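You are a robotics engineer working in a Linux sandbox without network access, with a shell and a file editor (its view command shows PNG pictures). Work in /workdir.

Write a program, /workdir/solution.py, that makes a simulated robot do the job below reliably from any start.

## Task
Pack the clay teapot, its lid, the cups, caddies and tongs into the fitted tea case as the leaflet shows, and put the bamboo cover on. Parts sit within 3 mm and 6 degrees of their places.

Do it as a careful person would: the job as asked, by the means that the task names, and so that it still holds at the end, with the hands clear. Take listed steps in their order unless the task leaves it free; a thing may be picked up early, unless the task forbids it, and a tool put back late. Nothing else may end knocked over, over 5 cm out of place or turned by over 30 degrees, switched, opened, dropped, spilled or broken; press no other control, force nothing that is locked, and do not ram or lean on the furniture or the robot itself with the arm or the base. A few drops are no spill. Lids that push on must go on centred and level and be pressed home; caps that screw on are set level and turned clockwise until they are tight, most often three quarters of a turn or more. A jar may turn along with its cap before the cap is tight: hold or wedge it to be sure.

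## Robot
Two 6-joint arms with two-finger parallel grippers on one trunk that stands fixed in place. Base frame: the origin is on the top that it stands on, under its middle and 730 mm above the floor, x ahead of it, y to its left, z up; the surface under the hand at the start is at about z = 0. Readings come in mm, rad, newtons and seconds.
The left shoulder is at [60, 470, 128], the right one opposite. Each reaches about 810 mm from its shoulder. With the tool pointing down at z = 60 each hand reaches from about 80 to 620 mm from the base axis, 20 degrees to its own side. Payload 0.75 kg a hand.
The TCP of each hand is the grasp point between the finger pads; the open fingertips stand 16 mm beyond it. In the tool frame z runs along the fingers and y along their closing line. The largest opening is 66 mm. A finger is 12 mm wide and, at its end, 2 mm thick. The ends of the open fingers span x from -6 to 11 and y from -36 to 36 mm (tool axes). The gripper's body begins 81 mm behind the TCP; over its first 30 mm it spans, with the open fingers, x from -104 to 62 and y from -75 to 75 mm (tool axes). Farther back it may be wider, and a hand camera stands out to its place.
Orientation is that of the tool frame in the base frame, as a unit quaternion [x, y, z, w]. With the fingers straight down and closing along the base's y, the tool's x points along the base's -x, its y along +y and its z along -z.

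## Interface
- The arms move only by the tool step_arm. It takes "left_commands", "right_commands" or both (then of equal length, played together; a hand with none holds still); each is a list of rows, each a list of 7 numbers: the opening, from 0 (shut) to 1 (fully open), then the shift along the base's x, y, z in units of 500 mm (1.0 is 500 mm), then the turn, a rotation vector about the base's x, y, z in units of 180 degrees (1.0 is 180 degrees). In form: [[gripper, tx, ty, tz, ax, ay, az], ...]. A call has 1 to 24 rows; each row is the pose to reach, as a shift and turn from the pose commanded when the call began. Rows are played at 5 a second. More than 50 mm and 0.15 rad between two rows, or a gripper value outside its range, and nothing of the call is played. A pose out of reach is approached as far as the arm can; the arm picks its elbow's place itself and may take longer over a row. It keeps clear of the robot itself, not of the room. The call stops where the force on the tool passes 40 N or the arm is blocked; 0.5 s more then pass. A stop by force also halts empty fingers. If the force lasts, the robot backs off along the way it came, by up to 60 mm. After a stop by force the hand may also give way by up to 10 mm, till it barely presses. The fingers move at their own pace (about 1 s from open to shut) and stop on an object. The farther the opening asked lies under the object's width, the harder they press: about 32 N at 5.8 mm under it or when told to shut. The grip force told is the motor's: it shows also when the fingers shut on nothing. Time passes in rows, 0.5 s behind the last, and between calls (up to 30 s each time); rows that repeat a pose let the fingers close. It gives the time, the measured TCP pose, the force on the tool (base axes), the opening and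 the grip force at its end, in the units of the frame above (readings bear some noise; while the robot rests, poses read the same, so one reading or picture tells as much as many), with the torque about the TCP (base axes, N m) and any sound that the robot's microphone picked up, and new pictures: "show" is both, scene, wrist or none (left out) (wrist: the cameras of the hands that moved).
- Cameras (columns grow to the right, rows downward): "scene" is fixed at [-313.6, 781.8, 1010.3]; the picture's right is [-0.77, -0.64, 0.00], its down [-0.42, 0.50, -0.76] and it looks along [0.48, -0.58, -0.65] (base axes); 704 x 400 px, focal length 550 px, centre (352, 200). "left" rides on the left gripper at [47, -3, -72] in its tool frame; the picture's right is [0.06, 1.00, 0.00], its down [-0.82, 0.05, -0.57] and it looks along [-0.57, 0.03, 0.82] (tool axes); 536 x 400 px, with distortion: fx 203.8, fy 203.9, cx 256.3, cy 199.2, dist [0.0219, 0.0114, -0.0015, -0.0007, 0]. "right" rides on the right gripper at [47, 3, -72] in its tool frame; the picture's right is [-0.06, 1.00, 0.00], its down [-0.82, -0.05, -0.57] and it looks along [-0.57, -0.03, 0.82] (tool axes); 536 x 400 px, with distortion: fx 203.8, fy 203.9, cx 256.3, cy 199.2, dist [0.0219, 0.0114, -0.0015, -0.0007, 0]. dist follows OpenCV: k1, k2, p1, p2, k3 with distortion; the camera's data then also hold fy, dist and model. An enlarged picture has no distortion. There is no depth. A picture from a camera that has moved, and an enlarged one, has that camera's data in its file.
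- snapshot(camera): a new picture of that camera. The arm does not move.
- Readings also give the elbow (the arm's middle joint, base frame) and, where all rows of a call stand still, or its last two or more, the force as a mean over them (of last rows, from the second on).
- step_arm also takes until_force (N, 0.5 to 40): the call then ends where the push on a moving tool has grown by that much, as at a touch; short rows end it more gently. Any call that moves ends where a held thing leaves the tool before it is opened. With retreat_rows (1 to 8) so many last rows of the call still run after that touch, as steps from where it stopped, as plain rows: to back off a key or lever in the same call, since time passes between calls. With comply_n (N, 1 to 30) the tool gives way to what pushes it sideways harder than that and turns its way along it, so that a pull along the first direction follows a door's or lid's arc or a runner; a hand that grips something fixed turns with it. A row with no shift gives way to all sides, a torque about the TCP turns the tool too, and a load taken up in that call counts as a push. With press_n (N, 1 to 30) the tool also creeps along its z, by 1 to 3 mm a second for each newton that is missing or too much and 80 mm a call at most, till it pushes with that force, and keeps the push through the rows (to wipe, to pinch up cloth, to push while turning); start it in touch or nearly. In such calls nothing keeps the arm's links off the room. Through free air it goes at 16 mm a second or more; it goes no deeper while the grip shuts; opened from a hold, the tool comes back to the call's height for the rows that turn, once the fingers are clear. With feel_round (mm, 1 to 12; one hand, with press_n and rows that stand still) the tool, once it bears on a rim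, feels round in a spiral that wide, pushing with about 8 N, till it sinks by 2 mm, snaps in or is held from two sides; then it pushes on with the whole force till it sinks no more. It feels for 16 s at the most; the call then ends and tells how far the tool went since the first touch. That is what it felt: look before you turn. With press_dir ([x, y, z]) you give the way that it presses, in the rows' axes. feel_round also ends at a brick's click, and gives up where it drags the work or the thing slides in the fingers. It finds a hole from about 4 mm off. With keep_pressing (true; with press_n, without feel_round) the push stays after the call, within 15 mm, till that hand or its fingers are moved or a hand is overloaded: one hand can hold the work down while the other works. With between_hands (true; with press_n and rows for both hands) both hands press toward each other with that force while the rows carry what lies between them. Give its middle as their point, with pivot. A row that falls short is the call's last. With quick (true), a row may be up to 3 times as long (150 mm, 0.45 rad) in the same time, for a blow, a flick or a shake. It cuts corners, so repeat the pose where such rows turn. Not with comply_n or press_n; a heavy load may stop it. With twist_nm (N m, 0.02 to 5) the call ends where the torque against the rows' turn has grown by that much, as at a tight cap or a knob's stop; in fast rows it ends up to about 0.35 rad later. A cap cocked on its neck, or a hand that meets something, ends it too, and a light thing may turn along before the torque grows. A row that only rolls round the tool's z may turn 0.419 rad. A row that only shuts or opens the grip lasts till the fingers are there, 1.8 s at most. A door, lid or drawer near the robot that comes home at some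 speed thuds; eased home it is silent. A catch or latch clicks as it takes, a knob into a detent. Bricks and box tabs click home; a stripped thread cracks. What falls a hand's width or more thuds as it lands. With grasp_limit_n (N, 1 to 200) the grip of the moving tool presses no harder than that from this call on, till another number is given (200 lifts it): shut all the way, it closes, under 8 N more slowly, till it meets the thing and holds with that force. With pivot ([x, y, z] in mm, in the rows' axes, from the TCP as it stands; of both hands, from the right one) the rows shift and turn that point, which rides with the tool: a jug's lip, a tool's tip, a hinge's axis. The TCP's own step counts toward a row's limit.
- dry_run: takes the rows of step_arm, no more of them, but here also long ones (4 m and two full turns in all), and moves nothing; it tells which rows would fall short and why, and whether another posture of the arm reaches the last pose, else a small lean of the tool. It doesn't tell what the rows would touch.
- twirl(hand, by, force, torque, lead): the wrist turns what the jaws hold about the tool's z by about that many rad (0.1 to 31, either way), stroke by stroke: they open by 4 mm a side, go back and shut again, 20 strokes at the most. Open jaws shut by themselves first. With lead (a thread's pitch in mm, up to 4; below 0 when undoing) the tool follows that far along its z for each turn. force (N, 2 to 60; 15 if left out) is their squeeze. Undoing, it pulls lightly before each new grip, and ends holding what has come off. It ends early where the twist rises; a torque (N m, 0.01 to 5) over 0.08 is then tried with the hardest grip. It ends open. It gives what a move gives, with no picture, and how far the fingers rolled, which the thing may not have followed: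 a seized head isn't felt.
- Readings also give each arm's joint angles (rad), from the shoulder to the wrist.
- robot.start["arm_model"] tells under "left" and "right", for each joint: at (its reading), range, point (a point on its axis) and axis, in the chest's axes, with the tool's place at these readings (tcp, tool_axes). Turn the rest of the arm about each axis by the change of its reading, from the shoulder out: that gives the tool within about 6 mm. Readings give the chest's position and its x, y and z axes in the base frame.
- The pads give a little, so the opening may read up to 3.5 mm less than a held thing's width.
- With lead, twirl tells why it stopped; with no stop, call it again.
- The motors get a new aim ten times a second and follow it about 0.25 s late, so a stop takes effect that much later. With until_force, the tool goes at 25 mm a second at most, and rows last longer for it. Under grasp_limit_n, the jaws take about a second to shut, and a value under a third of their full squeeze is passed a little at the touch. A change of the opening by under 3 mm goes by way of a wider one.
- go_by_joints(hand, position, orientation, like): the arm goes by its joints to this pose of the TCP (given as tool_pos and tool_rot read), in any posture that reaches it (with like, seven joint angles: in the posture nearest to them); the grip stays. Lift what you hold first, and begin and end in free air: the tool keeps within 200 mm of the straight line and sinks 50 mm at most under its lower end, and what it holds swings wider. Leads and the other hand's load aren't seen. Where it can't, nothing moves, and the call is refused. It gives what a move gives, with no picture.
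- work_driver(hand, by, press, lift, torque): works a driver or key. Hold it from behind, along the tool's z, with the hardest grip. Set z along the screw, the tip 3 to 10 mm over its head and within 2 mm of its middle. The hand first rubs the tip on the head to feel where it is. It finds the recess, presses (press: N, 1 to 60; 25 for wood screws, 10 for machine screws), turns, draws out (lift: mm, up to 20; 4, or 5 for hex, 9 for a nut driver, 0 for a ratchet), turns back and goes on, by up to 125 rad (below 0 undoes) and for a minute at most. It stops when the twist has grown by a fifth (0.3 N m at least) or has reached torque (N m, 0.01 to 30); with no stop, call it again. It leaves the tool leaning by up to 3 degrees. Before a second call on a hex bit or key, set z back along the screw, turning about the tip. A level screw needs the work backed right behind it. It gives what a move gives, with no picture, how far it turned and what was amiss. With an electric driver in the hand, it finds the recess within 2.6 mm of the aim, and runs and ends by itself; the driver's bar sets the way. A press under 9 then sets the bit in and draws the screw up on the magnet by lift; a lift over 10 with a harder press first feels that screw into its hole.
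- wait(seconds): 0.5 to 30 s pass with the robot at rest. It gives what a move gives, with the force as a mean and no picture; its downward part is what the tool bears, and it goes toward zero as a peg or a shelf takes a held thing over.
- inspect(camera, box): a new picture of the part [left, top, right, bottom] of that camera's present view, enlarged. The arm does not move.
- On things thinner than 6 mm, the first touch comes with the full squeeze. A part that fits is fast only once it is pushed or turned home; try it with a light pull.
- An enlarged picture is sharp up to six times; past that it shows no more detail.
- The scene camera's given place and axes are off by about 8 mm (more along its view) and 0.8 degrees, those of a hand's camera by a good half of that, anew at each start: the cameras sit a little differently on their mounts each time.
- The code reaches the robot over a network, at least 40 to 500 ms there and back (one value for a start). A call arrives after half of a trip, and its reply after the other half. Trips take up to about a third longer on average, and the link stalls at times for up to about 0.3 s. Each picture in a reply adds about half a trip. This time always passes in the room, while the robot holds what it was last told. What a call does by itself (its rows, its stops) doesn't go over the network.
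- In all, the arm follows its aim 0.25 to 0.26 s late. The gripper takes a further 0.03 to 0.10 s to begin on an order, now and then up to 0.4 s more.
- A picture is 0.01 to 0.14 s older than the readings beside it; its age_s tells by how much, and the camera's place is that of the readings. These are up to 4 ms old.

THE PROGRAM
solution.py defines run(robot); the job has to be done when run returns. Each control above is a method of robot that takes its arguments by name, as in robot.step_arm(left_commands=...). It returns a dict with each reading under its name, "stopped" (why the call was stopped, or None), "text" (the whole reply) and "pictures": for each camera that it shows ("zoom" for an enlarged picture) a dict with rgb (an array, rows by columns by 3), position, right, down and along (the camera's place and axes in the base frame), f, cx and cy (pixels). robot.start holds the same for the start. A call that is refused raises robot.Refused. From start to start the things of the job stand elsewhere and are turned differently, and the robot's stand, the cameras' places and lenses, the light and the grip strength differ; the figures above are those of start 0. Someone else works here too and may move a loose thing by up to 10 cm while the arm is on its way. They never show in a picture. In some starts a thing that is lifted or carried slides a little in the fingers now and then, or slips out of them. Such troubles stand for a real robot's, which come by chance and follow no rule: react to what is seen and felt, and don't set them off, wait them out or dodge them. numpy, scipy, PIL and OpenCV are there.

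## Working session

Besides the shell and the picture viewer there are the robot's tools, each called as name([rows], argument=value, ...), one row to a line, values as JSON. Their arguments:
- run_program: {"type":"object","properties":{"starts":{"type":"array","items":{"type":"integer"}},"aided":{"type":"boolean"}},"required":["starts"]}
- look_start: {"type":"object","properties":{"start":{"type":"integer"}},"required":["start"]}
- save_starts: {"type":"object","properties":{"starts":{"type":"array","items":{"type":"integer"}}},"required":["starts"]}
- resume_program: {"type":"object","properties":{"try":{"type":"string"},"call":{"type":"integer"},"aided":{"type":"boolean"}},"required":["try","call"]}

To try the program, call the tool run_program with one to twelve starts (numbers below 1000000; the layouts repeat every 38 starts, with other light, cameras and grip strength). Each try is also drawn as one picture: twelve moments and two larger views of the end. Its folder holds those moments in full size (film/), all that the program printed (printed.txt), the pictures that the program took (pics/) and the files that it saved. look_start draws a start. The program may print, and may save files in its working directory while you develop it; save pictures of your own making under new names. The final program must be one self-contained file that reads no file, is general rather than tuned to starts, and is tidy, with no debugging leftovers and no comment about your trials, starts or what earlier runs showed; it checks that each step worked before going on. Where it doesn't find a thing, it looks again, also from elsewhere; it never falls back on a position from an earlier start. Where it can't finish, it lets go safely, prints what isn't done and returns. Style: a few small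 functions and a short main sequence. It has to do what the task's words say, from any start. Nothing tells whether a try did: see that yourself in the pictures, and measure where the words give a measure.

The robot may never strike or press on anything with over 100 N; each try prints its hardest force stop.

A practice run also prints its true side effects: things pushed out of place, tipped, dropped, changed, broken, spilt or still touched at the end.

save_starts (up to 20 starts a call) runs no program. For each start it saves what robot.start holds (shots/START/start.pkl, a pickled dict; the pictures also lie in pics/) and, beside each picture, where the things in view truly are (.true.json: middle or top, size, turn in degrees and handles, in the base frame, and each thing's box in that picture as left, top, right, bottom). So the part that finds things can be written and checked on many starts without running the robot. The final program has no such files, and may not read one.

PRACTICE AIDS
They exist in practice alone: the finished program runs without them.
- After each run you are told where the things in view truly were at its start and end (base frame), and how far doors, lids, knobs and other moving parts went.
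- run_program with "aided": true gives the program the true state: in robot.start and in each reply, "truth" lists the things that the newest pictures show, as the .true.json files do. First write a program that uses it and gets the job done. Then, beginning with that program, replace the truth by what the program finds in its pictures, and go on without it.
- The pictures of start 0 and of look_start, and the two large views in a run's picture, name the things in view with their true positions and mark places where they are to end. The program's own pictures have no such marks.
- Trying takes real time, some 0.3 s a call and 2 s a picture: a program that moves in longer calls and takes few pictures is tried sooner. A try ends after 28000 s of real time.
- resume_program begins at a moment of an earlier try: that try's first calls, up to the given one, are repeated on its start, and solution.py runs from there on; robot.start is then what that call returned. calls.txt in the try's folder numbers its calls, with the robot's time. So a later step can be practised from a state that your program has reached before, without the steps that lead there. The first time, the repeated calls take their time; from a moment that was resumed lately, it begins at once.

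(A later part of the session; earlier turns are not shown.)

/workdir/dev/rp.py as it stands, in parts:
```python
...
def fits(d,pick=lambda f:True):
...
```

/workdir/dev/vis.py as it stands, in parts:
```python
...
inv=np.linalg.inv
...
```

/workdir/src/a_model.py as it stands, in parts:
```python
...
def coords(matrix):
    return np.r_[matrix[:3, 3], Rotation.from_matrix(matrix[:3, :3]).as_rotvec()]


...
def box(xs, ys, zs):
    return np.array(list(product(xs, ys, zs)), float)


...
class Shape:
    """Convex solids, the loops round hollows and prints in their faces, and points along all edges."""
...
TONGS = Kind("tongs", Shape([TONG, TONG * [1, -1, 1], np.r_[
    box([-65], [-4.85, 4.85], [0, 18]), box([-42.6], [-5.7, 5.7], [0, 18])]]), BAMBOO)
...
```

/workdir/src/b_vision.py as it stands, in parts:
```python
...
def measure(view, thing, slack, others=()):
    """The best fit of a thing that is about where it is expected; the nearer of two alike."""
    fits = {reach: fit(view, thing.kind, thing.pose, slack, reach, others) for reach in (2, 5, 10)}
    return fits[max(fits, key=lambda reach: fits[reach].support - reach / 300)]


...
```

```bash
cd /workdir; cat src/d_job.py; cat src/z_debug.py
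```

```text
# ---------------------------------------------------------------- the job

# Where the left hand looks over the table (x, y, turn, tilt), and how it looks at the case (lean, roll, swing).
SURVEY = (340, 420, -50, 0), (340, 150, 25, 0), (270, 150, 25, 15), (270, 150, -50, 15), (60, 150, -50, 15), (130, 350, 0, 15)
AROUND = (30, 0, 0), (10, 75, 0), (25, 150, 40), (10, 30, 0), (30, -40, -40), (10, -100, 0), (25, -155, 0)


class Packer:
    def __init__(self, robot):
        self.arms = Arm(robot, "left"), Arm(robot, "right")
        self.case, self.things, self.packed = None, [STAND], {}

    def others(self, *but):
        return [thing for thing in self.things if thing not in but]

    def partner(self, arm):
        return self.arms[arm is self.arms[0]]

    def travel(self, arm, goal):
        arm.follow(route(arm, goal, [*self.others(arm.load), Thing(GRIPPER, self.partner(arm).tool)]))

    def park(self, arm):
        if apart(arm.tool, arm.home)[0] > 80:
            self.travel(arm, arm.home)

    def look_from(self, arm, stops):
        """A list with the view from the first of these poses that the arm gets to."""
        for stop in stops:
            if arm.strain(stop) < 0.2 and clearance(apply(stop, hand_points(66)), self.things) > 20:
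                with suppress(Trouble):
                    self.travel(arm, stop)
                    return [arm.look()]
        return []

    def survey(self):
        views = []
        for arm, (x, y, turn, tilt) in product(self.arms, SURVEY):
            self.park(self.partner(arm))
            views += self.look_from(arm, [pose(x, y * arm.sign, 280, rz=turn * arm.sign * DEG) @ pose(ry=pi + tilt * DEG)])
        return views

    def circle(self, arm, target, distance, angles):
        self.park(self.partner(arm))
        for lean, roll, swing in angles:
            yield from self.look_from(arm, [viewpoint(arm, target, distance, lean + more, roll, swing) for more in (0, 10, 20)])

    def find(self, views, kind):
        thing = search(views, kind, self.things)
        self.things.append(thing)
        if thing.support < 0.4:
            self.relocate(thing)

    def relocate(self, thing):
        """Looks for a thing about its last known place, and then all over the table."""
        arm = min(self.arms, key=lambda arm: norm(arm.shoulder - thing.middle))
        for look in (lambda: self.circle(arm, thing.middle * [1, 1, 0], 230, AROUND[::3]), self.survey):
            found = search(list(look()), thing.kind, self.others(thing))
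            if found.support > 0.4:
                thing.pose = found.pose
                return
        raise Trouble(f"the {thing.kind.name} cannot be found")

    def prepare(self):
        """Calibrates the arms on the case and finds all things."""
        for arm in self.arms:
            arm.anchor()
        views, sightings = self.survey(), []
        for arm in self.arms:
            arm.tint = colour_cast([view for view in views if view.arm is arm])
        for view in views:
            sightings += sight_case(view)
        self.case = Thing(CASE, calibrate(self.arms, sightings)[0])
        self.things = [STAND, self.case]
        for kind in (LEAFLET, COVER):
            self.find(views, kind)
        for arm in self.arms[::-1]:
            for view in self.circle(arm, self.case.middle, 160, AROUND):
                views.append(view)
                sightings += sight_case(view)
                self.case.pose, misses = calibrate(self.arms, sightings)
        self.case.pose, misses = calibrate(self.arms, list(compress(sightings, misses < 12)))
        if sum(misses < 8) < 12:
            raise Trouble("the views of the case do not agree")
        self.things = [STAND, self.case]
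        for kind in (LEAFLET, COVER, TEAPOT, LID, CUP, CUP, CUP, CUP, HEXAGON, SQUARE, TONGS):
            self.find(views, kind)

    def see(self, view, thing, slack, expected=None):
        """Updates a thing's pose from a view."""
        guess = thing if expected is None else Thing(thing.kind, expected)
        seen = measure(view, guess, slack, [other for other in self.others(thing) if not holds(other, guess)])
        if seen.support < 0.22:
            raise Trouble(f"the {thing.kind.name} is not where it should be")
        thing.pose = seen.pose

    def see_case(self, view):
        self.see(view, self.case, NEARBY, level(self.case.pose))
        for thing, place in self.packed.items():
            thing.pose = self.case.pose @ place

    def take(self, arm, thing, grasp):
        grip = GRIPS[thing.kind]
        self.park(self.partner(arm))
        self.travel(arm, thing.pose @ grasp @ pose(z=-STANDOFF))
        for distance, opening in ((40, 66), (10, grip.width + 24), (0, grip.width + 24)):
            self.see(arm.look(), thing, ON_TABLE)
            arm.grip, goal = min(opening / 66, 1), thing.pose @ grasp @ pose(z=-distance)
            arm.glide(goal, 4 + distance)
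            if apart(arm.tool, goal)[0] > 8:
                raise Trouble("the fingers are blocked")
        arm.set_fingers(0, grasp_limit_n=grip.force)
        arm.load, arm.hold = thing, inv(arm.tool) @ thing.pose
        arm.glide(pose(z=40) @ arm.tool, 15)

    def watch_case(self, arm):
        """Sets an arm to look at the case across a corner."""
        stops = [viewpoint(arm, apply(self.case.pose, 45 * UP), 300, 50, 0, swing) for swing in range(-40, 41, 10)]
        views = self.look_from(arm, sorted(stops, key=lambda stop: abs(abs(stop[:3, 1] @ self.case.pose[:3, 0]) - 0.75)))
        if not views:
            raise Trouble("the case cannot be watched")
        self.see_case(views[0])

    def line_up(self, arm, eye, seat, heights):
        """Brings the load down over its seat, measuring both on the way."""
        for height in heights:
            view = eye.look()
            self.see(view, arm.load, IN_HAND)
            arm.hold = inv(arm.tool) @ arm.load.pose
            if eye is arm:
                self.see_case(view)
            arm.glide(pose(z=height) @ self.case.pose @ seat @ inv(arm.hold), 12)

    def insert(self, arm, eye, seat, depth):
        self.travel(arm, pose(z=50 if eye is arm else 100) @ self.case.pose @ seat @ inv(arm.hold))
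        for _ in range(3):
            self.line_up(arm, eye, seat, depth + np.array([18, 8, 4] if eye is arm else [70, 20, 8, 4]))
            if lower(arm, self.case.pose @ seat, depth) < depth / 2:
                return release(arm)
            arm.glide(pose(z=25) @ arm.tool)
        raise Trouble("it does not go in")

    def check(self, view, thing, seat, tolerance):
        if thing.kind is not COVER:
            self.see_case(view)
        self.see(view, thing, IN_HAND)
        target = Thing(thing.kind, self.case.pose @ seat)
        shift, turn = thing.middle - target.middle, coords(inv(target.pose) @ thing.pose)[3:]
        if norm(shift * [1, 1, 0.6]) > tolerance or norm(turn[:2 if thing.kind.symmetry > 6 else 3]) > 2 * tolerance * DEG:
            raise Trouble("it does not sit right")
        self.packed[thing] = inv(self.case.pose) @ thing.pose

    def set_down(self, arm, place):
        self.travel(arm, pose(z=30) @ place @ inv(arm.hold))
        lower(arm, place, 8)
        release(arm)

    def back_off(self, place):
        """Sets down what is still held, and brings both hands into free air."""
        for arm in self.arms:
            if arm.load:
                with suppress(Trouble):
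                    self.set_down(arm, place)
            if arm.tool[2, 3] < 150 or arm.grip < 1:
                arm.load = None
                arm.set_fingers(66)
                arm.glide(arm.drawn_in(pose(z=50) @ arm.tool), learn=False)
                arm.anchor()

    def pack(self, kind, seat, depth):
        thing = min((thing for thing in self.others(*self.packed) if thing.kind is kind),
                    key=lambda thing: norm(thing.middle - self.case.middle))
        below = [place for place in self.packed.values() if norm((place - seat)[:2, 3]) < 8]
        aim = pose(*(below[-1] - seat)[:2, 3] / 2) @ seat if below else seat
        for tolerance in np.linspace(2, 3, 6):
            if thing.pose[2, 3] < 8:
                origin = level(thing.pose)
            cost, arm, grasp, turn = plan(self.arms, thing, self.case.pose @ seat, self.others(thing))
            if cost == np.inf:
                raise Trouble(f"no hand can reach the {kind.name}")
            eye = self.partner(arm) if kind is COVER else arm
            try:
                self.take(arm, thing, grasp)
                if eye is not arm:
                    self.watch_case(eye)
                self.insert(arm, eye, aim @ turn, depth)
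                return self.check(eye.look(), thing, seat @ turn, tolerance)
            except Trouble as trouble:
                print(f"{kind.name}: {trouble}")
                self.back_off(origin)
                if "sit right" not in str(trouble):
                    self.relocate(thing)
        raise Trouble(f"the {kind.name} cannot be packed")


def holds(holder, thing):
    """Whether a thing sits in or over the hollow of another."""
    return holder.kind is CASE or norm((holder.pose - thing.pose)[:2, 3]) < 8 and thing.kind is not CASE


def colour_cast(views):
    """How far a camera's colours are off, told by the table cloth."""
    chroma = np.vstack([view.chroma[(view.tones[..., 0] > 35) & (view.chroma[..., 0] < -0.08)] for view in views])
    return np.float32(np.median(chroma, axis=0) - np.mean(CLOTH[:2], axis=0))


def sight_case(view):
    """A list with the view and the case's pose in its camera's frame, if the case shows well."""
    cases = [recognise(view, CASE, spot, slack=UNCALIBRATED) for spot in spots([view], CASE, 1)]
    return [(view, inv(view.camera) @ case.pose) for case in cases if case.support > 0.6 and view.shows(case.points).mean() > 0.4]


def lower(arm, target, start):
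    """Lowers the load in short steps until it is at the target or stuck. Gives the height left."""
    for height in np.linspace(start, 0, start // 3 + 2):
        arm.glide(pose(z=height) @ target @ inv(arm.hold))
        left = (arm.load.pose - target)[2, 3]
        if left > height + 6:
            break
    return left


def release(arm):
    opening, arm.load = arm.opening + 14, None
    arm.set_fingers(opening)
    arm.glide(arm.tool @ pose(z=-STANDOFF), 15)
    arm.set_fingers(66)


def run(robot):
    packer = Packer(robot)
    try:
        packer.prepare()
        for kind, seat, depth in PACKING:
            packer.pack(kind, seat, depth)
    except (Trouble, robot.Refused) as trouble:
        print(f"Stopped, as {trouble}. Not in place:", ", ".join(kind.name for kind, *_ in PACKING[len(packer.packed):]))
    for arm in packer.arms:
        with suppress(Trouble, robot.Refused):
            packer.park(arm)


# ---------------------------------------------------------------- development only
import pickle, time, traceback
np.set_printoptions(precision=2, suppress=True, linewidth=250)
NAMES = {'bamboo tongs': TONGS, 'clay teapot': TEAPOT, 'clay lid': LID, 'celadon cup': CUP, 'square caddy': SQUARE,
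         'six-sided caddy': HEXAGON, 'bamboo cover': COVER, 'fitted tea case': CASE, 'leaflet': LEAFLET}
CALLS, NOTES, LAST = [], [], {}


def note(*a):
    NOTES.append("%d " % len(CALLS) + " ".join("%.2f" % x if isinstance(x, (float, np.floating)) else str(x) for x in a))


def dev(a, b):
    c = coords(inv(a) @ b)
    return "(%.1f %.1f %.1f | %.1f %.1f %.1f)" % (*c[:3], *c[3:] / DEG)


def truth(kind):
    out = []
    for t in LAST.get('truth') or []:
        if NAMES.get(t['name']) is kind:
            out.append(Thing(kind, pose(*t['centre'][:2], t['foot_top_z'][0], rz=t['yaw'] * DEG), t.get('tilt', 0)))
            out[-1].centre = np.array(t['centre'], float)
    return out


def true_miss(thing, seat):
    try:
        t = min(truth(thing.kind), key=lambda t: apart(t.pose, thing.pose)[0])
        c = apply(inv(truth(CASE)[0].pose @ seat), t.centre) - thing.kind.shape.middle
        return "TRUE(%.1f %.1f %.1f tilt %s)" % (*c, t.support)
    except Exception:
        return ""


def force(arm):
    return LAST[arm.side + "_ft_force"]


class Spy:
    def __init__(self, robot):
        self.r, self.start, self.Refused = robot, robot.start, robot.Refused
        LAST.update(robot.start)

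    def __getattr__(self, name):
        def call(**kw):
            try:
                reply = getattr(self.r, name)(**kw)
            except self.Refused as e:
                CALLS.append((name, kw, str(e)))
                note("REFUSED", name, e)
                raise
            CALLS.append((name, kw, reply))
            LAST.update({k: v for k, v in reply.items() if k != 'truth' or reply.get('pictures')})
            if reply.get("stopped") or any(w in reply.get("text", "") for w in ("short", "sound", "thud", "clear")):
                note("REPLY", name, reply.get("stopped"), [l for l in reply["text"].split("\n") if not l.startswith(("left_", "right_", "chest", "time", "truth"))][:3])
            return reply
        return call


plain_run, FITS, STATE = run, [], {}


def wrap(owner, name, before=None, after=None):
    plain = owner[name] if isinstance(owner, dict) else getattr(owner, name)

    def wrapped(*a, **k):
        if before:
            before(*a, **k)
        result = plain(*a, **k)
        if after:
            try:
                after(result, *a, **k)
            except Exception:
                note("debug failed", name, traceback.format_exc()[-200:])
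        return result
    owner.update({name: wrapped}) if isinstance(owner, dict) else setattr(owner, name, wrapped)


def callers():
    return [f.name for f in traceback.extract_stack()[-14:-3] if f.name != "wrapped"]


def after_measure(result, view, thing, slack, others=()):
    by, p = callers(), STATE["p"]
    FITS.append(dict(i=getattr(view, 'i', 0), kind=thing.kind.name, guess=thing.pose, slack=slack, others=[(t.kind.name, t.pose) for t in others],
                     pose=result.pose, support=result.support, offsets=view.arm.offsets, mount=view.arm.mount, tint=view.arm.tint, by=by,
                     seat=STATE.get("seat"), case=p.case.pose))
    more = []
    if thing.kind is not CASE and ("insert" in by or "check" in by):
        more = "miss", dev(p.case.pose @ STATE["seat"], result.pose), true_miss(result, STATE["seat"])
    note("CHECK" if "check" in by and more else " see", thing.kind.name, result.support, dev(thing.pose, result.pose), *more)


def after_search(result, views, kind, known, *a, **k):
    true = sorted((t for t in truth(kind) if all(o.kind is not kind or norm(o.middle - t.middle) > 15 for o in known)), key=lambda t: norm(t.middle - result.middle))
    note("FOUND", kind.name, result.support, result.middle.round(), dev(true[0].pose, result.pose) if true else "")
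    if true and HELP and (norm(true[0].middle - result.middle) > 15 + 20 * (kind in (LEAFLET, COVER)) or result.support < 0.41):
        note("HELPED", kind.name, true[0].middle, "tilt", true[0].support)
        if true[0].support < 10:
            result.pose, result.support = true[0].pose, 1


HELP = True
G = globals()
wrap(Packer, "__init__", lambda p, r: STATE.update(p=p))
wrap(Packer, "insert", lambda p, arm, eye, seat, *a: STATE.update(seat=seat))
wrap(Packer, "check", lambda p, view, thing, seat, *a: STATE.update(seat=seat))
wrap(Arm, "look", after=lambda view, arm: setattr(view, "i", len(CALLS)))
wrap(Arm, "glide", after=lambda r, arm, goal, *a, **k: note("  glide", callers()[-1], goal[2, 3], dev(goal, arm.tool), force(arm)))
wrap(Arm, "set_fingers", after=lambda r, arm, opening, **k: opening or note("  shut", arm.opening))
wrap(Trouble, "__init__", lambda e, text: note("TROUBLE", text, callers()[-4:]))
wrap(G, "measure", after=after_measure)
wrap(G, "search", after=after_search)
wrap(G, "calibrate", after=lambda r, arms, s: (NOTES and "misses" in NOTES[-1] and len(CALLS) > int(NOTES[-1].split()[0]) and NOTES.pop(), note("misses", r[1].round(1), coords(r[0])[[0, 1, 5]])))
wrap(G, "plan", after=lambda r, arms, thing, target, *a: note("PLAN", thing.kind.name, r[0], *(
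    (r[1].side, "lean", np.arcsin(r[2][2, 0]) / DEG, r[1].inverse(thing.pose @ r[2]), r[1].inverse(target @ r[3] @ r[2])) if r[1] else ())))


def run(robot):
    t0, c0 = time.time(), time.process_time()
    try:
        plain_run(Spy(robot))
    except Exception:
        note("CRASH", traceback.format_exc())
        print(traceback.format_exc()[-400:])
    print(len(CALLS), "calls", round(time.time() - t0), "s", round(time.process_time() - c0), "cpu", sum("TROUBLE" in n for n in NOTES), "troubles")
    open("notes.txt", "w").write("\n".join(NOTES) + "\n")
    if not getattr(robot, "replay", False) is True:
        pickle.dump((robot.start, CALLS), open("log.pkl", "wb"))
    pickle.dump(FITS, open("fits.pkl", "wb"))
```

```bash
cd /workdir; ls; ls dev; cat dev/ed.py dev/rp.py dev/n.sh dev/build.sh dev/lay.py; ls -d */ ; ls tries* runs* 2>/dev/null | head -50; df -h . | tail -1
```

```text
dev
old
pics
runs
shots
solution.py
src
start0
a.png
an1.py
an10.py
an11.py
an12.py
an2.py
an3.py
an4.py
an5.py
an6.py
an7.py
an8.py
an9.py
b.png
build.sh
cal.pkl
caseobs.pkl
ed.py
exlib.py
gen.py
grid.py
kin.py
lay.png
lay.py
m0.png
m1.png
m2.png
m3.png
mont.py
n.sh
objobs.pkl
rect.py
rp.py
s1.pkl
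s2.pkl
shapes.pkl
show.py
t1.py
t10.py
t11.py
t12.py
t13.py
t14.py
t15.py
t16.py
t17.py
t18.py
t19.py
t2.py
t20.py
t21.py
t3.py
t4.py
t5.py
t5.txt
t6.py
t7.py
t8.py
t9.py
vis.py
wide.pkl
A,B,C,D,Z=['/workdir/src/'+n for n in('a_model.py','b_vision.py','c_arm.py','d_job.py','z_debug.py')]
def sub(f,a,b):
    s=open(f).read();assert s.count(a)==1,(f,a,s.count(a));open(f,'w').write(s.replace(a,b))
def between(f,a,b,new):
    s=open(f).read();i=s.index(a);j=s.index(b,i+1) if b else len(s);open(f,'w').write(s[:i]+new+s[j:])
import sys,pickle,time,glob;sys.path[:0]=['/workdir','/workdir/dev']
from solution import *
import solution as S
from vis import grid
class R: pass
def load(d,lo=0,hi=1e9):
    r=R();r.start,C=pickle.load(open(d+'/log.pkl','rb'));p=Packer(r);A={a.side:a for a in p.arms};V=[]
    for i,(name,kw,rep) in enumerate(C):
        if isinstance(rep,str):continue
        if 'left_tool_pos' in rep:
            for a in p.arms:a.read(rep)
        if name=='snapshot' and lo<=i+1<=hi:
            v=View(A[kw['camera']],rep['pictures'][kw['camera']]);v.i=i+1;v.truth=rep.get('truth');V.append(v)
    return p,V,C
def tr(src,kind):
    LAST['truth']=src;return truth(kind)
def rgb(v):
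    m,a,b=cv2.split(v.tones);g=m-(a+b)/6;return np.dstack([g+b/2,g,g+a/2])
def draw(v,things=(),k=1,others=(),gain=0,text=''):
    im=cv2.convertScaleAbs(cv2.resize(rgb(v)*(.6+.4*v.clear[...,None]),None,fx=k,fy=k,interpolation=cv2.INTER_CUBIC),alpha=1.4)
    pt=lambda p:tuple(((p+.5)*k*16-8).astype(int))
    for t in things:
        P,uv,n=v.outline(t.kind.shape,t.pose);s=v.shows(apply(t.pose,P),others);uv,n=uv[s],n[s]
        if not s.any():continue
        off,w=find_edges(v,np.dstack([v.tones,v.likeness(t.kind.colour)]),uv,n,1.5)
        for p,m,o,w in zip(uv,n,off,w):
            cv2.circle(im,pt(p),8,(0,255,0) if w>.5 and abs(o)<1 else (255,0,255),-1,cv2.LINE_AA,4)
            if w>0 and gain:cv2.line(im,pt(p),pt(p+m*o*gain),(255,255,0),1,cv2.LINE_AA,4)
    cv2.putText(im,'%s %s %s'%(getattr(v,'i',''),' '.join('%.2f'%t.support for t in things),text),(4,16),0,.5,(0,255,255),1)
    return im
class Replay:
    replay=True
    class Refused(Exception):pass
    def __init__(s,d):s.start,s.C=pickle.load(open(d+'/log.pkl','rb'));s.i=0
    def __getattr__(s,name):
        def call(**kw):
            n,k,r=s.C[s.i];s.i+=1;assert n==name,(s.i,n,name)
            if isinstance(r,str):raise s.Refused(r)
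            return r
        return call
KINDS={k.name:k for k in [*NAMES.values(),GRIPPER,STAND.kind]}
def fits(d,pick=lambda f:True):
    "yields (record, view) with the calibration of that moment"
    r=R();r.start,C=pickle.load(open(d+'/log.pkl','rb'));last=None
    for f in pickle.load(open(d+'/fits.pkl','rb')):
        if not pick(f):continue
        if last is None or last.i!=f['i']:
            name,kw,rep=C[f['i']-1];a=Arm(r,kw['camera']);a.offsets,a.mount,a.tint=f['offsets'],f['mount'],f['tint']
            rd=[c[2] for c in C[:f['i']] if 'left_tool_pos' in c[2]][-1];a.read(rd)
            last=View(a,list(rep['pictures'].values())[0]);last.i=f['i'];last.truth=rep.get('truth');last.pic=list(rep['pictures'].values())[0];last.rd=rd
        f['K']=KINDS[f['kind']];f['O']=[Thing(KINDS[n],p) for n,p in f['others'] if n in KINDS];f['T']=Thing(f['K'],f['pose'],f['support']);f['G']=Thing(f['K'],f['guess'])
        yield f,last
if __name__=='__main__':
    import os
    d=os.path.abspath(sys.argv[1]);r=Replay(d);os.chdir(d);S.run(r)
#!/bin/sh
awk -v a=$2 -v b=$3 '$1>=a && $1<=b' /workdir/runs/$1/notes.txt | cut -c1-${4:-150}
#!/bin/sh
cd /workdir && cat src/a_model.py src/b_vision.py src/c_arm.py src/d_job.py src/z_debug.py > solution.py && python3 -c "import solution"
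import pickle, json, numpy as np, cv2, collections
def things(s):
    out={}
    for c in ('scene','left','right'):
        for t in json.load(open(f'shots/{s}/pics/000_{c}.true.json'))['things']:
            out[(t['name'],tuple(t['centre']))]=t
    return list(out.values())
if __name__=='__main__':
  by=collections.defaultdict(list)
  ims=[]
  col={'fitted tea case':(60,60,200),'bamboo tongs':(100,200,230),'clay teapot':(60,80,160),'clay lid':(100,100,255),'celadon cup':(150,220,150),'square caddy':(255,120,60),'six-sided caddy':(0,220,255),'bamboo cover':(60,150,200),'leaflet':(255,255,255)}
  for s in range(38):
    T=things(s)
    im=np.zeros((230,310,3),np.uint8)
    P=lambda x,y:(int(155-y/4),int(215-x/4))
    for t in T:
        by[t['name']].append((s,t))
        c=t['centre'];a=np.radians(t['yaw']);sx,sy=t['size'][:2]
        if 'cup' in t['name'] or 'lid' in t['name']:
            cv2.circle(im,P(*c[:2]),int(sx/8),col[t['name']],1);continue
        pts=[P(c[0]+u*sx/2*np.cos(a)-v*sy/2*np.sin(a),c[1]+u*sx/2*np.sin(a)+v*sy/2*np.cos(a)) for u,v in((1,1),(1,-1),(-1,-1),(-1,1))]
        cv2.polylines(im,[np.array(pts)],True,col.get(t['name'],(128,128,128)))
        cv2.line(im,P(*c[:2]),P(c[0]+sx/2*np.cos(a),c[1]+sx/2*np.sin(a)),col.get(t['name'],(128,128,128)))
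    for p in((60,470),(60,-470),(0,0)): cv2.circle(im,P(*p),10,(128,128,128),-1)
    cv2.putText(im,str(s),(5,20),0,0.6,(0,255,255),1); cv2.rectangle(im,(0,0),(309,229),(70,70,70))
    ims.append(im)
  ims+=[np.zeros_like(ims[0])]*2
  cv2.imwrite('dev/lay.png',np.vstack([np.hstack(ims[i*5:i*5+5]) for i in range(8)]))
  for n,l in by.items():
    c=np.array([t['centre'] for s,t in l]);print(n,len(l),c.min(0),c.max(0),set(tuple(t['size']) for s,t in l) if n!='leaflet' else '', set(k for s,t in l for k in t))
    if 'cup' not in n and 'lid' not in n and 'caddy' not in n: print('  yaw',[int(t['yaw']) for s,t in l])
    for nm,sh in(('L',(60,470)),('R',(60,-470))):
        d=np.hypot(c[:,0]-sh[0],c[:,1]-sh[1]);print('  dist',nm,d.min().round(),d.max().round())
dev/
old/
pics/
runs/
shots/
src/
start0/
runs:
002_start1
004_start1
005_start1
006_start1
006_start2
006_start3
007_start17
007_start22
007_start29
007_start37
007_start6
007_start9
008_start1
008_start9
009_start1
009_start22
009_start9
010_start0
010_start10
010_start15
010_start20
010_start4
010_start5
010_start7
010_start8
/dev/vda        252G  4.6G   77G   6% /
```

```bash
cd /workdir; cat dev/t5.py; cat dev/t20.py; cat dev/t21.py; cat dev/gen.py | head -60
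```

```text
import sys,pickle,time;sys.path[:0]=['/workdir','/workdir/dev']
from solution import *
import lay
class R: pass
for s in map(int,sys.argv[1:]) if sys.argv[1:] else range(38):
    r=R();r.start=pickle.load(open(f'shots/{s}/start.pkl','rb'));LAST['truth']=lay.things(s)
    p=Packer(r);p.things+=[t for k in NAMES.values() for t in truth(k)];p.case=[t for t in p.things if t.kind is CASE][0];out=[];t0=time.time()
    for a in p.arms:
        a.follow=lambda path,a=a:setattr(a,'joints',a.inverse(path[-1]));a.look=lambda:1
    n=[len(p.survey())]+[len(list(p.circle(a,p.case.middle,160,AROUND))) for a in p.arms]
    if n!=[12,7,7]:out.append(str(n))
    for kind,seat,depth in PACKING:
        thing=min((t for t in p.others(*p.packed) if t.kind is kind),key=lambda t:norm(t.middle-p.case.middle));target=p.case.pose@seat
        try:
            c,arm,g,turn=plan(p.arms,thing,target,p.others(thing))
            if not arm:raise Trouble('none')
            A,B=thing.pose@g,target@turn@g
            if c>2.3:out.append('%s %s%+.0f c%.1f'%(kind.name[:4],arm.side[0],np.arcsin(g[2,0])/DEG,c))
            p.park(p.partner(arm));p.travel(arm,A@pose(z=-STANDOFF));arm.follow([pose(z=40)@A]);thing.pose=pose(z=40)@thing.pose;arm.load=thing
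            if kind is COVER:p.see_case=lambda v:0;p.watch_case(p.partner(arm))
            p.travel(arm,pose(z=100 if kind is COVER else 50)@B);arm.follow([B@pose(z=-STANDOFF)]);arm.load=None
        except Trouble as e:out.append(kind.name.upper()+':'+str(e))
        thing.pose=target;p.packed[thing]=seat
    for a in p.arms:
        try:a.load=None;p.park(a)
        except Trouble:out.append('NOPARK')
    if out:print(s,*out,round(time.time()-t0),flush=True)
from rp import *
import collections
Z=collections.defaultdict(list)
for d in sys.argv[1:]:
    F=pickle.load(open(d+'/fits.pkl','rb'))
    for f,g in zip(F,F[1:]):
        st='take' if 'take' in f['by'] else 'check' if 'check' in f['by'] else 'held'
        Z[f['kind'],st,'sup'].append(f['support'])
        if 'take' in f['by'] and 'take' not in g['by'] and f['pose'][2,3]<8:Z[f['kind'],'z',''].append(f['pose'][2,3])
for k in sorted(Z):print(k,len(Z[k]),np.percentile(Z[k],[0,5,25,50,75,100]))
from rp import *
for d in sys.argv[1:]:
    r=R();r.start,C=pickle.load(open(d+'/log.pkl','rb'));F=pickle.load(open(d+'/fits.pkl','rb'))
    cov=[f for f in F if f['kind']=='cover']
    if not cov:continue
    cal=[l for l in open(d+'/notes.txt') if 'misses' in l][-1];A={}
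    for f in F:
        s=C[f['i']-1][1]['camera'];A[s]=Arm(r,s);A[s].offsets=f['offsets']
    cs={s:[level(f['pose']) for f in F if f['kind']=='case' and C[f['i']-1][1]['camera']==s and 'check' in f['by']] for s in A}
    n=0
    for f,g in zip(cov,cov[1:]):
        if 'take' in f['by'] and 'line_up' in g['by']:
            s=C[f['i']-1][1]['camera'];a=A[s];a.read(C[f['i']+1][2]);hold=inv(a.tool)@f['pose'];k=0;n+=1
        if 'line_up' in g['by']:
            k+=1
            if k==3 and n<3:
                a.read(C[g['i']-2][2]);case=pose(*np.mean([coords(c) for c in cs[s]],0));T=C[g['i']-1][2]['truth'];t=tr(T,COVER)[0];tc=tr(T,CASE)[0]
                pr=apply(inv(case)@a.tool@hold,COVER.shape.middle);tt=apply(inv(tc.pose),t.centre);ob=apply(inv(g['case'])@g['pose'],COVER.shape.middle)
                Rz=(pose(rz=-a.joints[0])@case)[:3,:3]
                print(d[14:],s[0],'true-kin (rad,tan,z)',Rz@(tt-pr),'true-obs',Rz@(tt-ob),'obs-kin tilt',Rz@coords(inv(g['case'])@g['pose']@inv(inv(case)@a.tool@hold))[3:]/DEG,round(norm((a.tool[:3,3]-a.shoulder)[:2])))
from vis import *
import exlib as X
UPV=np.array([0,0,1.])
def lathe(*prof,n=40): return np.vstack([ring(r,z,n=n) for r,z in prof])
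def block(a,b,r,z0,z1,e=0.,eb=0.):
    return np.vstack([rounded(a-eb,b-eb,max(r-eb,.1),z0),rounded(a,b,r,z0+eb),rounded(a,b,r,z1-e),rounded(a-e,b-e,max(r-e,.1),z1)])
def tube(r,*path):
    p=np.array([[x,0,z] for x,z in path],float);d=unit(np.diff(p,axis=0));t=unit(np.r_[d[:1],d[:-1]+d[1:],d[-1:]])
    c=ring(r,0,n=12);R=[q+c[:,:1]*np.cross([0,1,0],k)+c[:,1:2]*[0,1,0] for q,k in zip(p,t)]
    return [np.r_[a,b] for a,b in zip(R,R[1:])]
class Shape:
    def __init__(s,solids,marks=(),step=3):
        s.planes=[];E=[];o=0
        for pts in solids:
            h=ConvexHull(pts);s.planes.append(np.unique(h.equations.round(4),axis=0));N=h.equations[:,:3]
            E+=[(*(np.delete(h.simplices[i],k)+o),N[i],N[j]) for (i,k),j in np.ndenumerate(h.neighbors) if i<j and N[i]@N[j]<.9999];o+=len(pts)
        for L in marks:
            E+=[(o+i,o+(i+1)%len(L),UPV,unit(np.cross(L[(i+1)%len(L)]-L[i],UPV))) for i in range(len(L))];o+=len(L)
        V=np.vstack([*solids,*marks]);S=[]
        for a,b,n1,n2 in E:
            l=np.linalg.norm(V[a]-V[b]);k=round(l/step+.25)
            S+=[(a,b,(i+.5)/k,n1,n2) for i in range(k)]
        s.a,s.b,s.t,s.n1,s.n2=map(np.array,zip(*S));s.P=s.pts(V);s.D=unit(V[s.b]-V[s.a])
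    def pts(s,V): return V[s.a]+s.t[:,None]*(V[s.b]-V[s.a])
    def hides(s,P,eye,m):
        out=np.zeros(len(P),bool)
        for pl in s.planes:
            a=P@pl[:,:3].T+pl[:,3]-m;b=pl[:,:3]@eye+pl[:,3]-m;t=a/(a-b+1e-9)
            out|=np.where(b<a,t,0).max(1).clip(0)<np.where(b>a,t,1).min(1).clip(None,1)
        return out
    def visible(s,T,others=()):
        eye=inv(T)[:3,3];f1=((eye-s.P)*s.n1).sum(1)>0;f2=((eye-s.P)*s.n2).sum(1)>0
        i=np.flatnonzero((f1!=f2)|(f1&((s.n1*s.n2).sum(1)<.4)))
        i=i[~s.hides(s.P[i],eye,-.15)]
        for sh,U in others:
            A=inv(U);i=i[~sh.hides(apply(A@T,s.P[i]),A[:3,3],1.5)]
        return i
def undist(p):
    if 'dist' not in p:return p
    K=np.array([[p['f'],0,p['cx']-.25],[0,p['fy'],p['cy']-.25],[0,0,1]]);K2=np.array([[p['f'],0,p['cx']-.5],[0,p['f'],p['cy']-.5],[0,0,1]])
    m=cv2.initUndistortRectifyMap(K,p['dist'],None,K2,p['rgb'].shape[1::-1],cv2.CV_32FC1)
    q={k:v for k,v in p.items() if k not in('dist','fy')};q['rgb']=cv2.remap(p['rgb'],*m,cv2.INTER_CUBIC,borderMode=cv2.BORDER_REPLICATE);return q
def feat(v):
    L=np.log(v.im+12);return np.dstack([L.mean(-1),2*(L[...,0]-L[...,1]),2*(L[...,2]-L[...,1])]).astype('f')
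def gmatch(v,sh,T,i,R):
    if not hasattr(v,'ft'):v.ft=np.dstack([v.im.mean(-1),2*(v.im[...,0]-v.im[...,1]),2*(v.im[...,2]-v.im[...,1])]).astype('f')
    Pc=apply(T,sh.P[i]);uv=v.project(Pc);t=unit(v.project(Pc+0.1*sh.D[i]@T[:3,:3].T)-uv);n=np.c_[-t[:,1],t[:,0]]
    s=np.arange(-R-1,R+1.01,.5);g=uv[:,None]+s[None,:,None]*n[:,None]
    pr=sum(sample(v.ft,g+k*t[:,None]) for k in(-2,0,2))/3
    sc=np.linalg.norm(pr[:,4:]-pr[:,:-4],axis=-1);s=s[2:-2]
    pk=(sc[:,1:-1]>=sc[:,2:])&(sc[:,1:-1]>sc[:,:-2])
    j=(pk*np.sqrt(sc[:,1:-1])*np.exp(-.5*(s[1:-1]/R)**2)).argmax(1)+1;r=np.arange(len(j))
    a,b,c=sc[r,j-1],sc[r,j],sc[r,j+1];off=s[j]+.5*np.clip((c-a)/np.maximum(2*(2*b-a-c),1e-6),-1,1)
    return v.inside(uv)&(Pc[:,2]>20)&(b>4)&pk[r,j-1],uv+off[:,None]*n,n
def gfit(v,sh,T0,sig,reach,others=(),T=None):
    T=T0 if T is None else T;W=1/np.r_[sig[:3],np.radians(sig[3:])]**2
    for R in reach:
        i=sh.visible(T,others)
        if len(i)<10:return None
        ok,q,n=gmatch(v,sh,T,i,R);P=sh.P[i][ok];q=q[ok];n=n[ok]
```

View /workdir/start0/pics/000_scene.png

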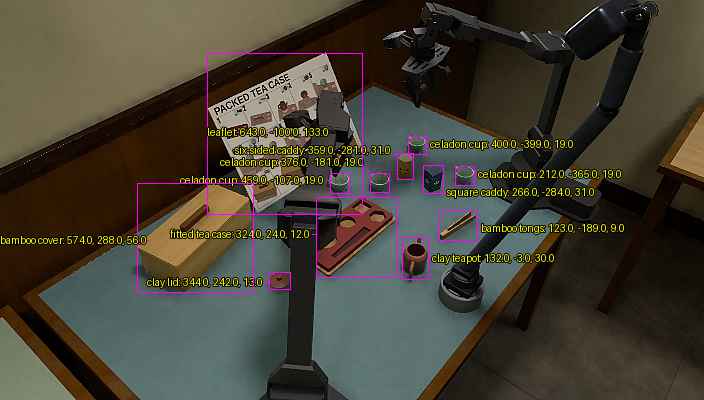

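```bash
cd /workdir; ls runs/010_start0 runs/010_start0/film; grep -n "TROUBLE\|CHECK\|PLAN" runs/010_start0/notes.txt | cut -c1-170; echo; grep -n "TROUBLE\|CHECK" runs/010_start20/notes.txt | cut -c1-170
```

```text
runs/010_start0:
calls.txt
film
film.png
fits.pkl
log.pkl
notes.txt
pics
printed.txt
solution.py

runs/010_start0/film:
00_0s.png
01_26s.png
02_79s.png
03_105s.png
04_133s.png
05_229s.png
06_289s.png
07_407s.png
08_504s.png
09_625s.png
10_858s.png
11_926s.png
17:58 PLAN tongs 0.77 right lean -10.00 [ 1.35 -0.14  2.48  0.01  0.62 -0.08] [ 1.12  0.66  1.21  0.08  1.11 -0.45]
41:83 CHECK tongs 0.75 (0.6 -0.3 -1.6 | -1.0 -0.4 0.0) miss (-0.6 0.7 0.4 | -0.8 -0.2 0.1) TRUE(-1.4 1.5 0.0 yaw 0 tilt 0)
42:83 PLAN teapot 0.92 left lean -10.00 [-1.45  0.41  1.6   0.06  0.96 -0.3 ] [-0.9   0.41  1.56 -0.13  1.04  0.76]
46:88 TROUBLE the teapot is not where it should be ['run', 'pack', 'take', 'see']
49:99 PLAN teapot 0.92 left lean -10.00 [-1.36  0.53  1.4   0.04  1.04 -0.17] [-0.9   0.41  1.56 -0.13  1.04  0.76]
75:127 CHECK teapot 0.64 (-1.6 0.2 0.0 | -0.3 1.0 -0.2) miss (-1.2 1.0 -0.3 | -0.1 0.7 -0.1) TRUE(-1.3 1.9 0.0 yaw 0 tilt 0)
76:127 PLAN lid 0.65 left lean -10.00 [-0.74  0.14  2.1   0.17  0.77 -0.85] [-1.    0.4   1.47  0.15  1.18 -1.02]
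100:151 CHECK lid 0.68 (0.6 0.7 -0.7 | -0.0 2.1 0.4) miss (1.1 0.2 -0.5 | -0.2 1.9 0.3) TRUE(0.9 0.3 0.0 yaw -129 tilt 0)
101:151 PLAN cup 1.11 right lean -10.00 [ 0.73  0.61  1.29  0.02  1.07 -0.11] [ 1.05  0.64  1.21 -0.05  1.14  0.31]
127:178 CHECK cup 0.58 (-0.8 -0.2 0.4 | 0.1 -0.3 -0.2) miss (-0.5 -0.1 -0.6 | 0.2 -0.4 0.2) TRUE(-0.5 -0.7 0.0 yaw -6 tilt 0)
128:178 PLAN cup 0.95 right lean -10.00 [ 0.73  0.28  1.85  0.05  0.85 -0.25] [ 1.04  0.61  1.2  -0.    1.15  0.02]
154:204 CHECK cup 0.66 (-0.7 0.4 -1.2 | -0.3 0.6 0.2) miss (-1.3 1.1 -0.5 | -0.1 0.5 0.2) TRUE(-1.4 0.7 0.0 yaw 165 tilt 0)
155:204 PLAN cup 0.82 right lean -20.00 [ 0.24 -0.4   2.67  0.45  0.91 -1.81] [ 0.97  0.52  1.36  0.23  0.98 -0.67]
163:211 TROUBLE the fingers are blocked ['run', 'run', 'pack', 'take']
165:216 TROUBLE no free way ['circle', 'look_from', 'travel', 'route']
167:216 PLAN cup 0.82 right lean -20.00 [ 0.24 -0.38  2.65  0.44  0.93 -1.88] [ 0.97  0.52  1.36  0.23  0.98 -0.67]
194:242 CHECK cup 0.61 (-0.7 0.4 -0.8 | 0.9 -0.2 -0.3) miss (-2.2 1.7 -0.5 | 1.2 -0.1 -0.4) TRUE(-1.9 0.8 0.0 yaw 41 tilt 0)
195:242 TROUBLE it does not sit right ['run', 'run', 'pack', 'check']
197:245 PLAN cup 0.80 right lean -20.00 [ 1.01  0.48  1.42  0.12  0.88 -0.33] [ 1.    0.49  1.4   0.12  0.92 -0.33]
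223:271 CHECK cup 0.65 (1.1 -0.4 -1.5 | 0.3 0.6 -0.8) miss (0.1 1.0 -0.6 | 0.3 0.6 -0.9) TRUE(0.3 0.4 0.0 yaw 38 tilt 0)
224:271 PLAN cup 0.81 right lean -20.00 [ 0.02  0.06  2.19  0.45  0.8  -1.45] [ 1.    0.48  1.38  0.12  0.95 -0.33]
250:297 CHECK cup 0.64 (0.5 1.5 -0.6 | 1.1 -0.5 -0.1) miss (-0.0 2.9 -1.2 | 1.2 -0.5 -0.2) TRUE(-0.2 1.4 0.0 yaw 26 tilt 0)
251:297 TROUBLE it does not sit right ['run', 'run', 'pack', 'check']
252:297 PLAN cup 0.80 right lean -20.00 [ 1.    0.47  1.4   0.13  0.91 -0.34] [ 1.    0.48  1.38  0.12  0.95 -0.33]
278:323 CHECK cup 0.62 (-0.5 0.4 -1.7 | 0.0 0.9 0.8) miss (0.0 1.9 -0.5 | 0.1 0.7 0.8) TRUE(-0.2 1.4 0.0 yaw 24 tilt 0)
279:323 PLAN square caddy 0.67 right lean -10.00 [ 0.69 -0.18  2.38  0.12  0.79 -0.61] [ 0.91  0.45  1.48  0.12  1.07 -0.68]
305:349 CHECK square caddy 0.43 (-0.2 0.7 -0.2 | 0.5 -0.8 0.9) miss (-0.0 -0.2 -0.0 | 0.4 -0.8 0.7) TRUE(-0.5 0.3 0.0 yaw 90 tilt 0)
306:349 PLAN six-sided caddy 0.86 right lean -10.00 [ 0.63  0.05  2.12 -0.14  0.83  0.7 ] [ 1.09  0.36  1.62 -0.11  1.01  0.65]
332:375 CHECK six-sided caddy 0.73 (-1.4 0.4 -0.7 | 0.2 0.8 0.7) miss (-0.8 0.9 0.3 | 0.3 0.9 0.5) TRUE(-0.1 0.6 0.0 yaw -179 tilt 0)
333:375 PLAN cover 1.28 left lean -20.00 [-0.22  0.59  1.13 -0.34  1.29  1.25] [-0.96  0.39  1.43 -0.23  1.05  0.73]
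358:406 CHECK cover 0.68 (-6.6 4.6 0.2 | 1.0 0.9 -0.8) miss (-6.4 4.4 -0.1 | 1.1 0.8 -1.0) TRUE(1.0 1.0 0.0 yaw 180 tilt 0)
359:406 TROUBLE it does not sit right ['run', 'run', 'pack', 'check']
360:406 PLAN cover 1.05 left lean -20.00 [-0.96  0.4   1.41 -0.27  1.07  0.76] [-0.96  0.39  1.42 -0.24  1.06  0.73]
385:437 CHECK cover 0.69 (-5.2 6.3 -1.8 | 1.3 0.6 -0.5) miss (-6.3 5.1 -0.9 | 1.1 0.7 -0.4) TRUE(-0.0 1.0 0.0 yaw 180 tilt 0)
386:437 TROUBLE it does not sit right ['run', 'run', 'pack', 'check']
387:437 PLAN cover 1.08 left lean -20.00 [-0.96  0.41  1.4  -0.27  1.07  0.76] [-0.96  0.4   1.41 -0.24  1.06  0.74]
412:468 CHECK cover 0.61 (0.5 0.3 1.2 | 0.2 -0.9 -0.3) miss (-0.3 0.3 3.3 | 0.3 -0.6 -0.1) TRUE(-1.0 1.0 0.0 yaw 179 tilt 0)

23:65 TROUBLE the tongs is not where it should be ['run', 'pack', 'take', 'see']
50:100 CHECK tongs 0.91 (-0.2 -0.3 -0.3 | 0.9 1.7 0.2) miss (0.5 -0.9 1.2 | 0.6 1.3 -0.0) TRUE(0.3 -1.4 0.0 yaw 0 tilt 0)
77:126 CHECK teapot 0.65 (-0.2 -0.3 0.1 | -0.2 0.4 -0.1) miss (0.1 0.7 -0.1 | -0.3 0.1 0.1) TRUE(0.1 1.2 0.0 yaw 0 tilt 0)
102:151 CHECK lid 0.79 (-0.3 0.5 -1.5 | 0.0 0.3 0.3) miss (-0.2 -1.7 -0.2 | 0.1 0.2 0.4) TRUE(-1.2 0.1 0.0 yaw -26 tilt 0)
129:177 CHECK cup 0.71 (-0.2 0.2 0.0 | 0.2 0.5 0.1) miss (-1.0 -0.3 0.1 | 0.2 0.3 0.2) TRUE(-1.5 -0.3 0.0 yaw -97 tilt 0)
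156:204 CHECK cup 0.47 (1.5 1.4 -1.0 | 0.9 -1.2 0.1) miss (0.4 1.1 -1.2 | 0.9 -1.0 0.2) TRUE(-0.3 0.3 0.0 yaw 20 tilt 0)
183:230 CHECK cup 0.65 (0.5 0.9 -0.8 | 0.9 -0.7 -0.2) miss (0.7 2.1 -1.4 | 1.1 -0.8 -0.2) TRUE(-0.2 1.3 0.0 yaw 104 tilt 0)
210:256 CHECK cup 0.66 (-0.2 1.7 -1.1 | 1.2 0.5 -0.7) miss (-0.3 2.9 -1.6 | 1.2 0.5 -0.7) TRUE(0.1 1.4 0.0 yaw -111 tilt 0)
211:256 TROUBLE it does not sit right ['run', 'run', 'pack', 'check']
238:283 CHECK cup 0.62 (1.0 -0.7 -0.9 | -0.4 -1.1 0.3) miss (1.0 0.5 -0.4 | -0.4 -1.0 0.5) TRUE(0.1 1.4 0.0 yaw -115 tilt 0)
265:310 CHECK square caddy 0.68 (0.2 -0.2 -0.3 | -0.0 0.4 0.4) miss (0.5 -0.4 -0.5 | 0.0 0.3 0.1) TRUE(0.5 0.1 0.0 yaw 90 tilt 0)
292:336 CHECK six-sided caddy 1.00 (0.5 0.2 -1.4 | 0.0 1.0 0.1) miss (0.5 -0.2 -1.6 | 0.0 1.0 -0.0) TRUE(1.3 0.8 0.0 yaw -60 tilt 0)
318:368 CHECK cover 0.66 (1.4 -0.1 0.7 | 0.5 -0.9 -0.4) miss (0.0 -1.3 3.3 | 0.2 -0.5 -0.4) TRUE(1.1 0.9 0.0 yaw 0 tilt 0)
319:368 TROUBLE it does not sit right ['run', 'run', 'pack', 'check']
345:399 CHECK cover 0.78 (6.5 -0.6 -1.3 | 0.0 -3.6 0.2) miss (5.8 -1.7 0.4 | 0.1 -3.7 -0.1) TRUE(-6.0 0.4 0.0 yaw 0 tilt 3)
346:399 TROUBLE it does not sit right ['run', 'run', 'pack', 'check']
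372:430 CHECK cover 0.71 (9.6 4.8 -3.1 | 0.9 -1.0 1.2) miss (11.1 4.7 -1.4 | 0.8 -1.2 1.3) TRUE(-0.9 1.1 0.0 yaw 0 tilt 0)
373:430 TROUBLE it does not sit right ['run', 'run', 'pack', 'check']
399:461 CHECK cover 0.68 (7.3 5.2 -2.3 | 1.3 0.0 0.8) miss (10.1 5.0 1.6 | 1.1 -0.7 1.2) TRUE(-0.9 1.1 0.0 yaw 0 tilt 0)
400:461 TROUBLE it does not sit right ['run', 'run', 'pack', 'check']
426:492 CHECK cover 0.69 (8.5 4.9 -0.4 | 1.1 -0.9 0.9) miss (9.2 4.7 0.3 | 1.0 -0.9 1.1) TRUE(-0.9 1.1 0.0 yaw 0 tilt 0)
427:492 TROUBLE it does not sit right ['run', 'run', 'pack', 'check']
453:523 CHECK cover 0.66 (7.6 3.9 -2.6 | 1.1 -1.1 1.3) miss (8.3 3.7 -1.2 | 1.0 -1.2 1.6) TRUE(-0.9 1.1 0.0 yaw 0 tilt 0)
454:523 TROUBLE it does not sit right ['run', 'run', 'pack', 'check']
455:523 TROUBLE the cover cannot be packed ['<module>', 'run', 'run', 'pack']
```

```bash
cd /workdir; mkdir -p old/src_010; cp src/* old/src_010/; cat > dev/t22.py <<'E'
from rp import *
import collections
def tongs(b,tip,y0,y1,w0,w1,e):
    T=np.r_[box([b],[w0,w1],[0,18]),box([tip],[y0,y1],[0,18])]
    return Shape([T,T*[1,-1,1],np.r_[box([-65],[-e,e],[0,18]),box([b],[-w1,w1],[0,18])]])
D=[(f,v) for d in glob.glob('/workdir/runs/010*') for f,v in fits(d,lambda f:f['kind']=='tongs') if f['support']>.4]
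print(len(D))
for P in [(-42.6,65,7.1,9.9,2.9,5.7,4.85),(-40,65,7.1,9.9,3,5.8,4.85),(-41,65,7.1,9.9,3,5.8,4.85),(-40,65,7,10,2.96,5.96,5),(-40,65,6.9,9.7,3,5.8,4.85),(-39,65,7.1,9.9,3,5.8,4.85)]:
    TONGS.shape=tongs(*P);o=collections.defaultdict(list)
    for f,v in D:
        t=measure(v,f['G'],f['slack'],f['O']);k='take' if 'take' in f['by'] else 'check' if 'check' in f['by'] else 'held'
        o[k].append(t.support)
        if k=='check':o['z'].append(coords(inv(f['case']@f['seat'])@t.pose)[2])
        if k=='held':o['h'].append(coords(inv(f['guess'])@t.pose)[2])
    print(P,[round(np.mean(o[k]),3) for k in('take','held','check')],np.array(o['z']))
E
cd dev; OMP_NUM_THREADS=1 python3 t22.py
```

```text
103
(-42.6, 65, 7.1, 9.9, 2.9, 5.7, 4.85) [np.float64(0.881), np.float64(0.829), np.float64(0.859)] [ 3.57  3.22  3.39  3.4   3.21  3.74  3.96  3.69 -0.04 -0.63 -1.04  1.22  0.46  1.07]
(-40, 65, 7.1, 9.9, 3, 5.8, 4.85) [np.float64(0.894), np.float64(0.827), np.float64(0.863)] [ 2.92  3.2   3.33  3.15  1.86  3.48  3.86  3.75  0.15 -0.3  -0.78  0.99  0.4   0.84]
(-41, 65, 7.1, 9.9, 3, 5.8, 4.85) [np.float64(0.898), np.float64(0.828), np.float64(0.867)] [ 2.51  2.11  2.7   2.54  2.15  2.73  3.23  3.08 -0.11 -0.75 -1.04  0.88  0.12  0.57]
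(-40, 65, 7, 10, 2.96, 5.96, 5) [np.float64(0.894), np.float64(0.827), np.float64(0.863)] [ 1.73  1.73  2.18  1.57  0.67  1.71  2.45  2.   -0.52 -0.78 -1.08 -0.29 -0.14  0.49]
(-40, 65, 6.9, 9.7, 3, 5.8, 4.85) [np.float64(0.891), np.float64(0.819), np.float64(0.862)] [3.46 3.7  3.88 2.89 2.65 3.21 3.36 4.06 0.75 0.45 0.28 2.07 1.5  2.01]
(-39, 65, 7.1, 9.9, 3, 5.8, 4.85) [np.float64(0.886), np.float64(0.827), np.float64(0.861)] [ 2.48  2.36  2.65  2.89  2.21  3.01  3.33  3.01  0.53 -0.12 -0.48  0.65  0.72  1.29]
```

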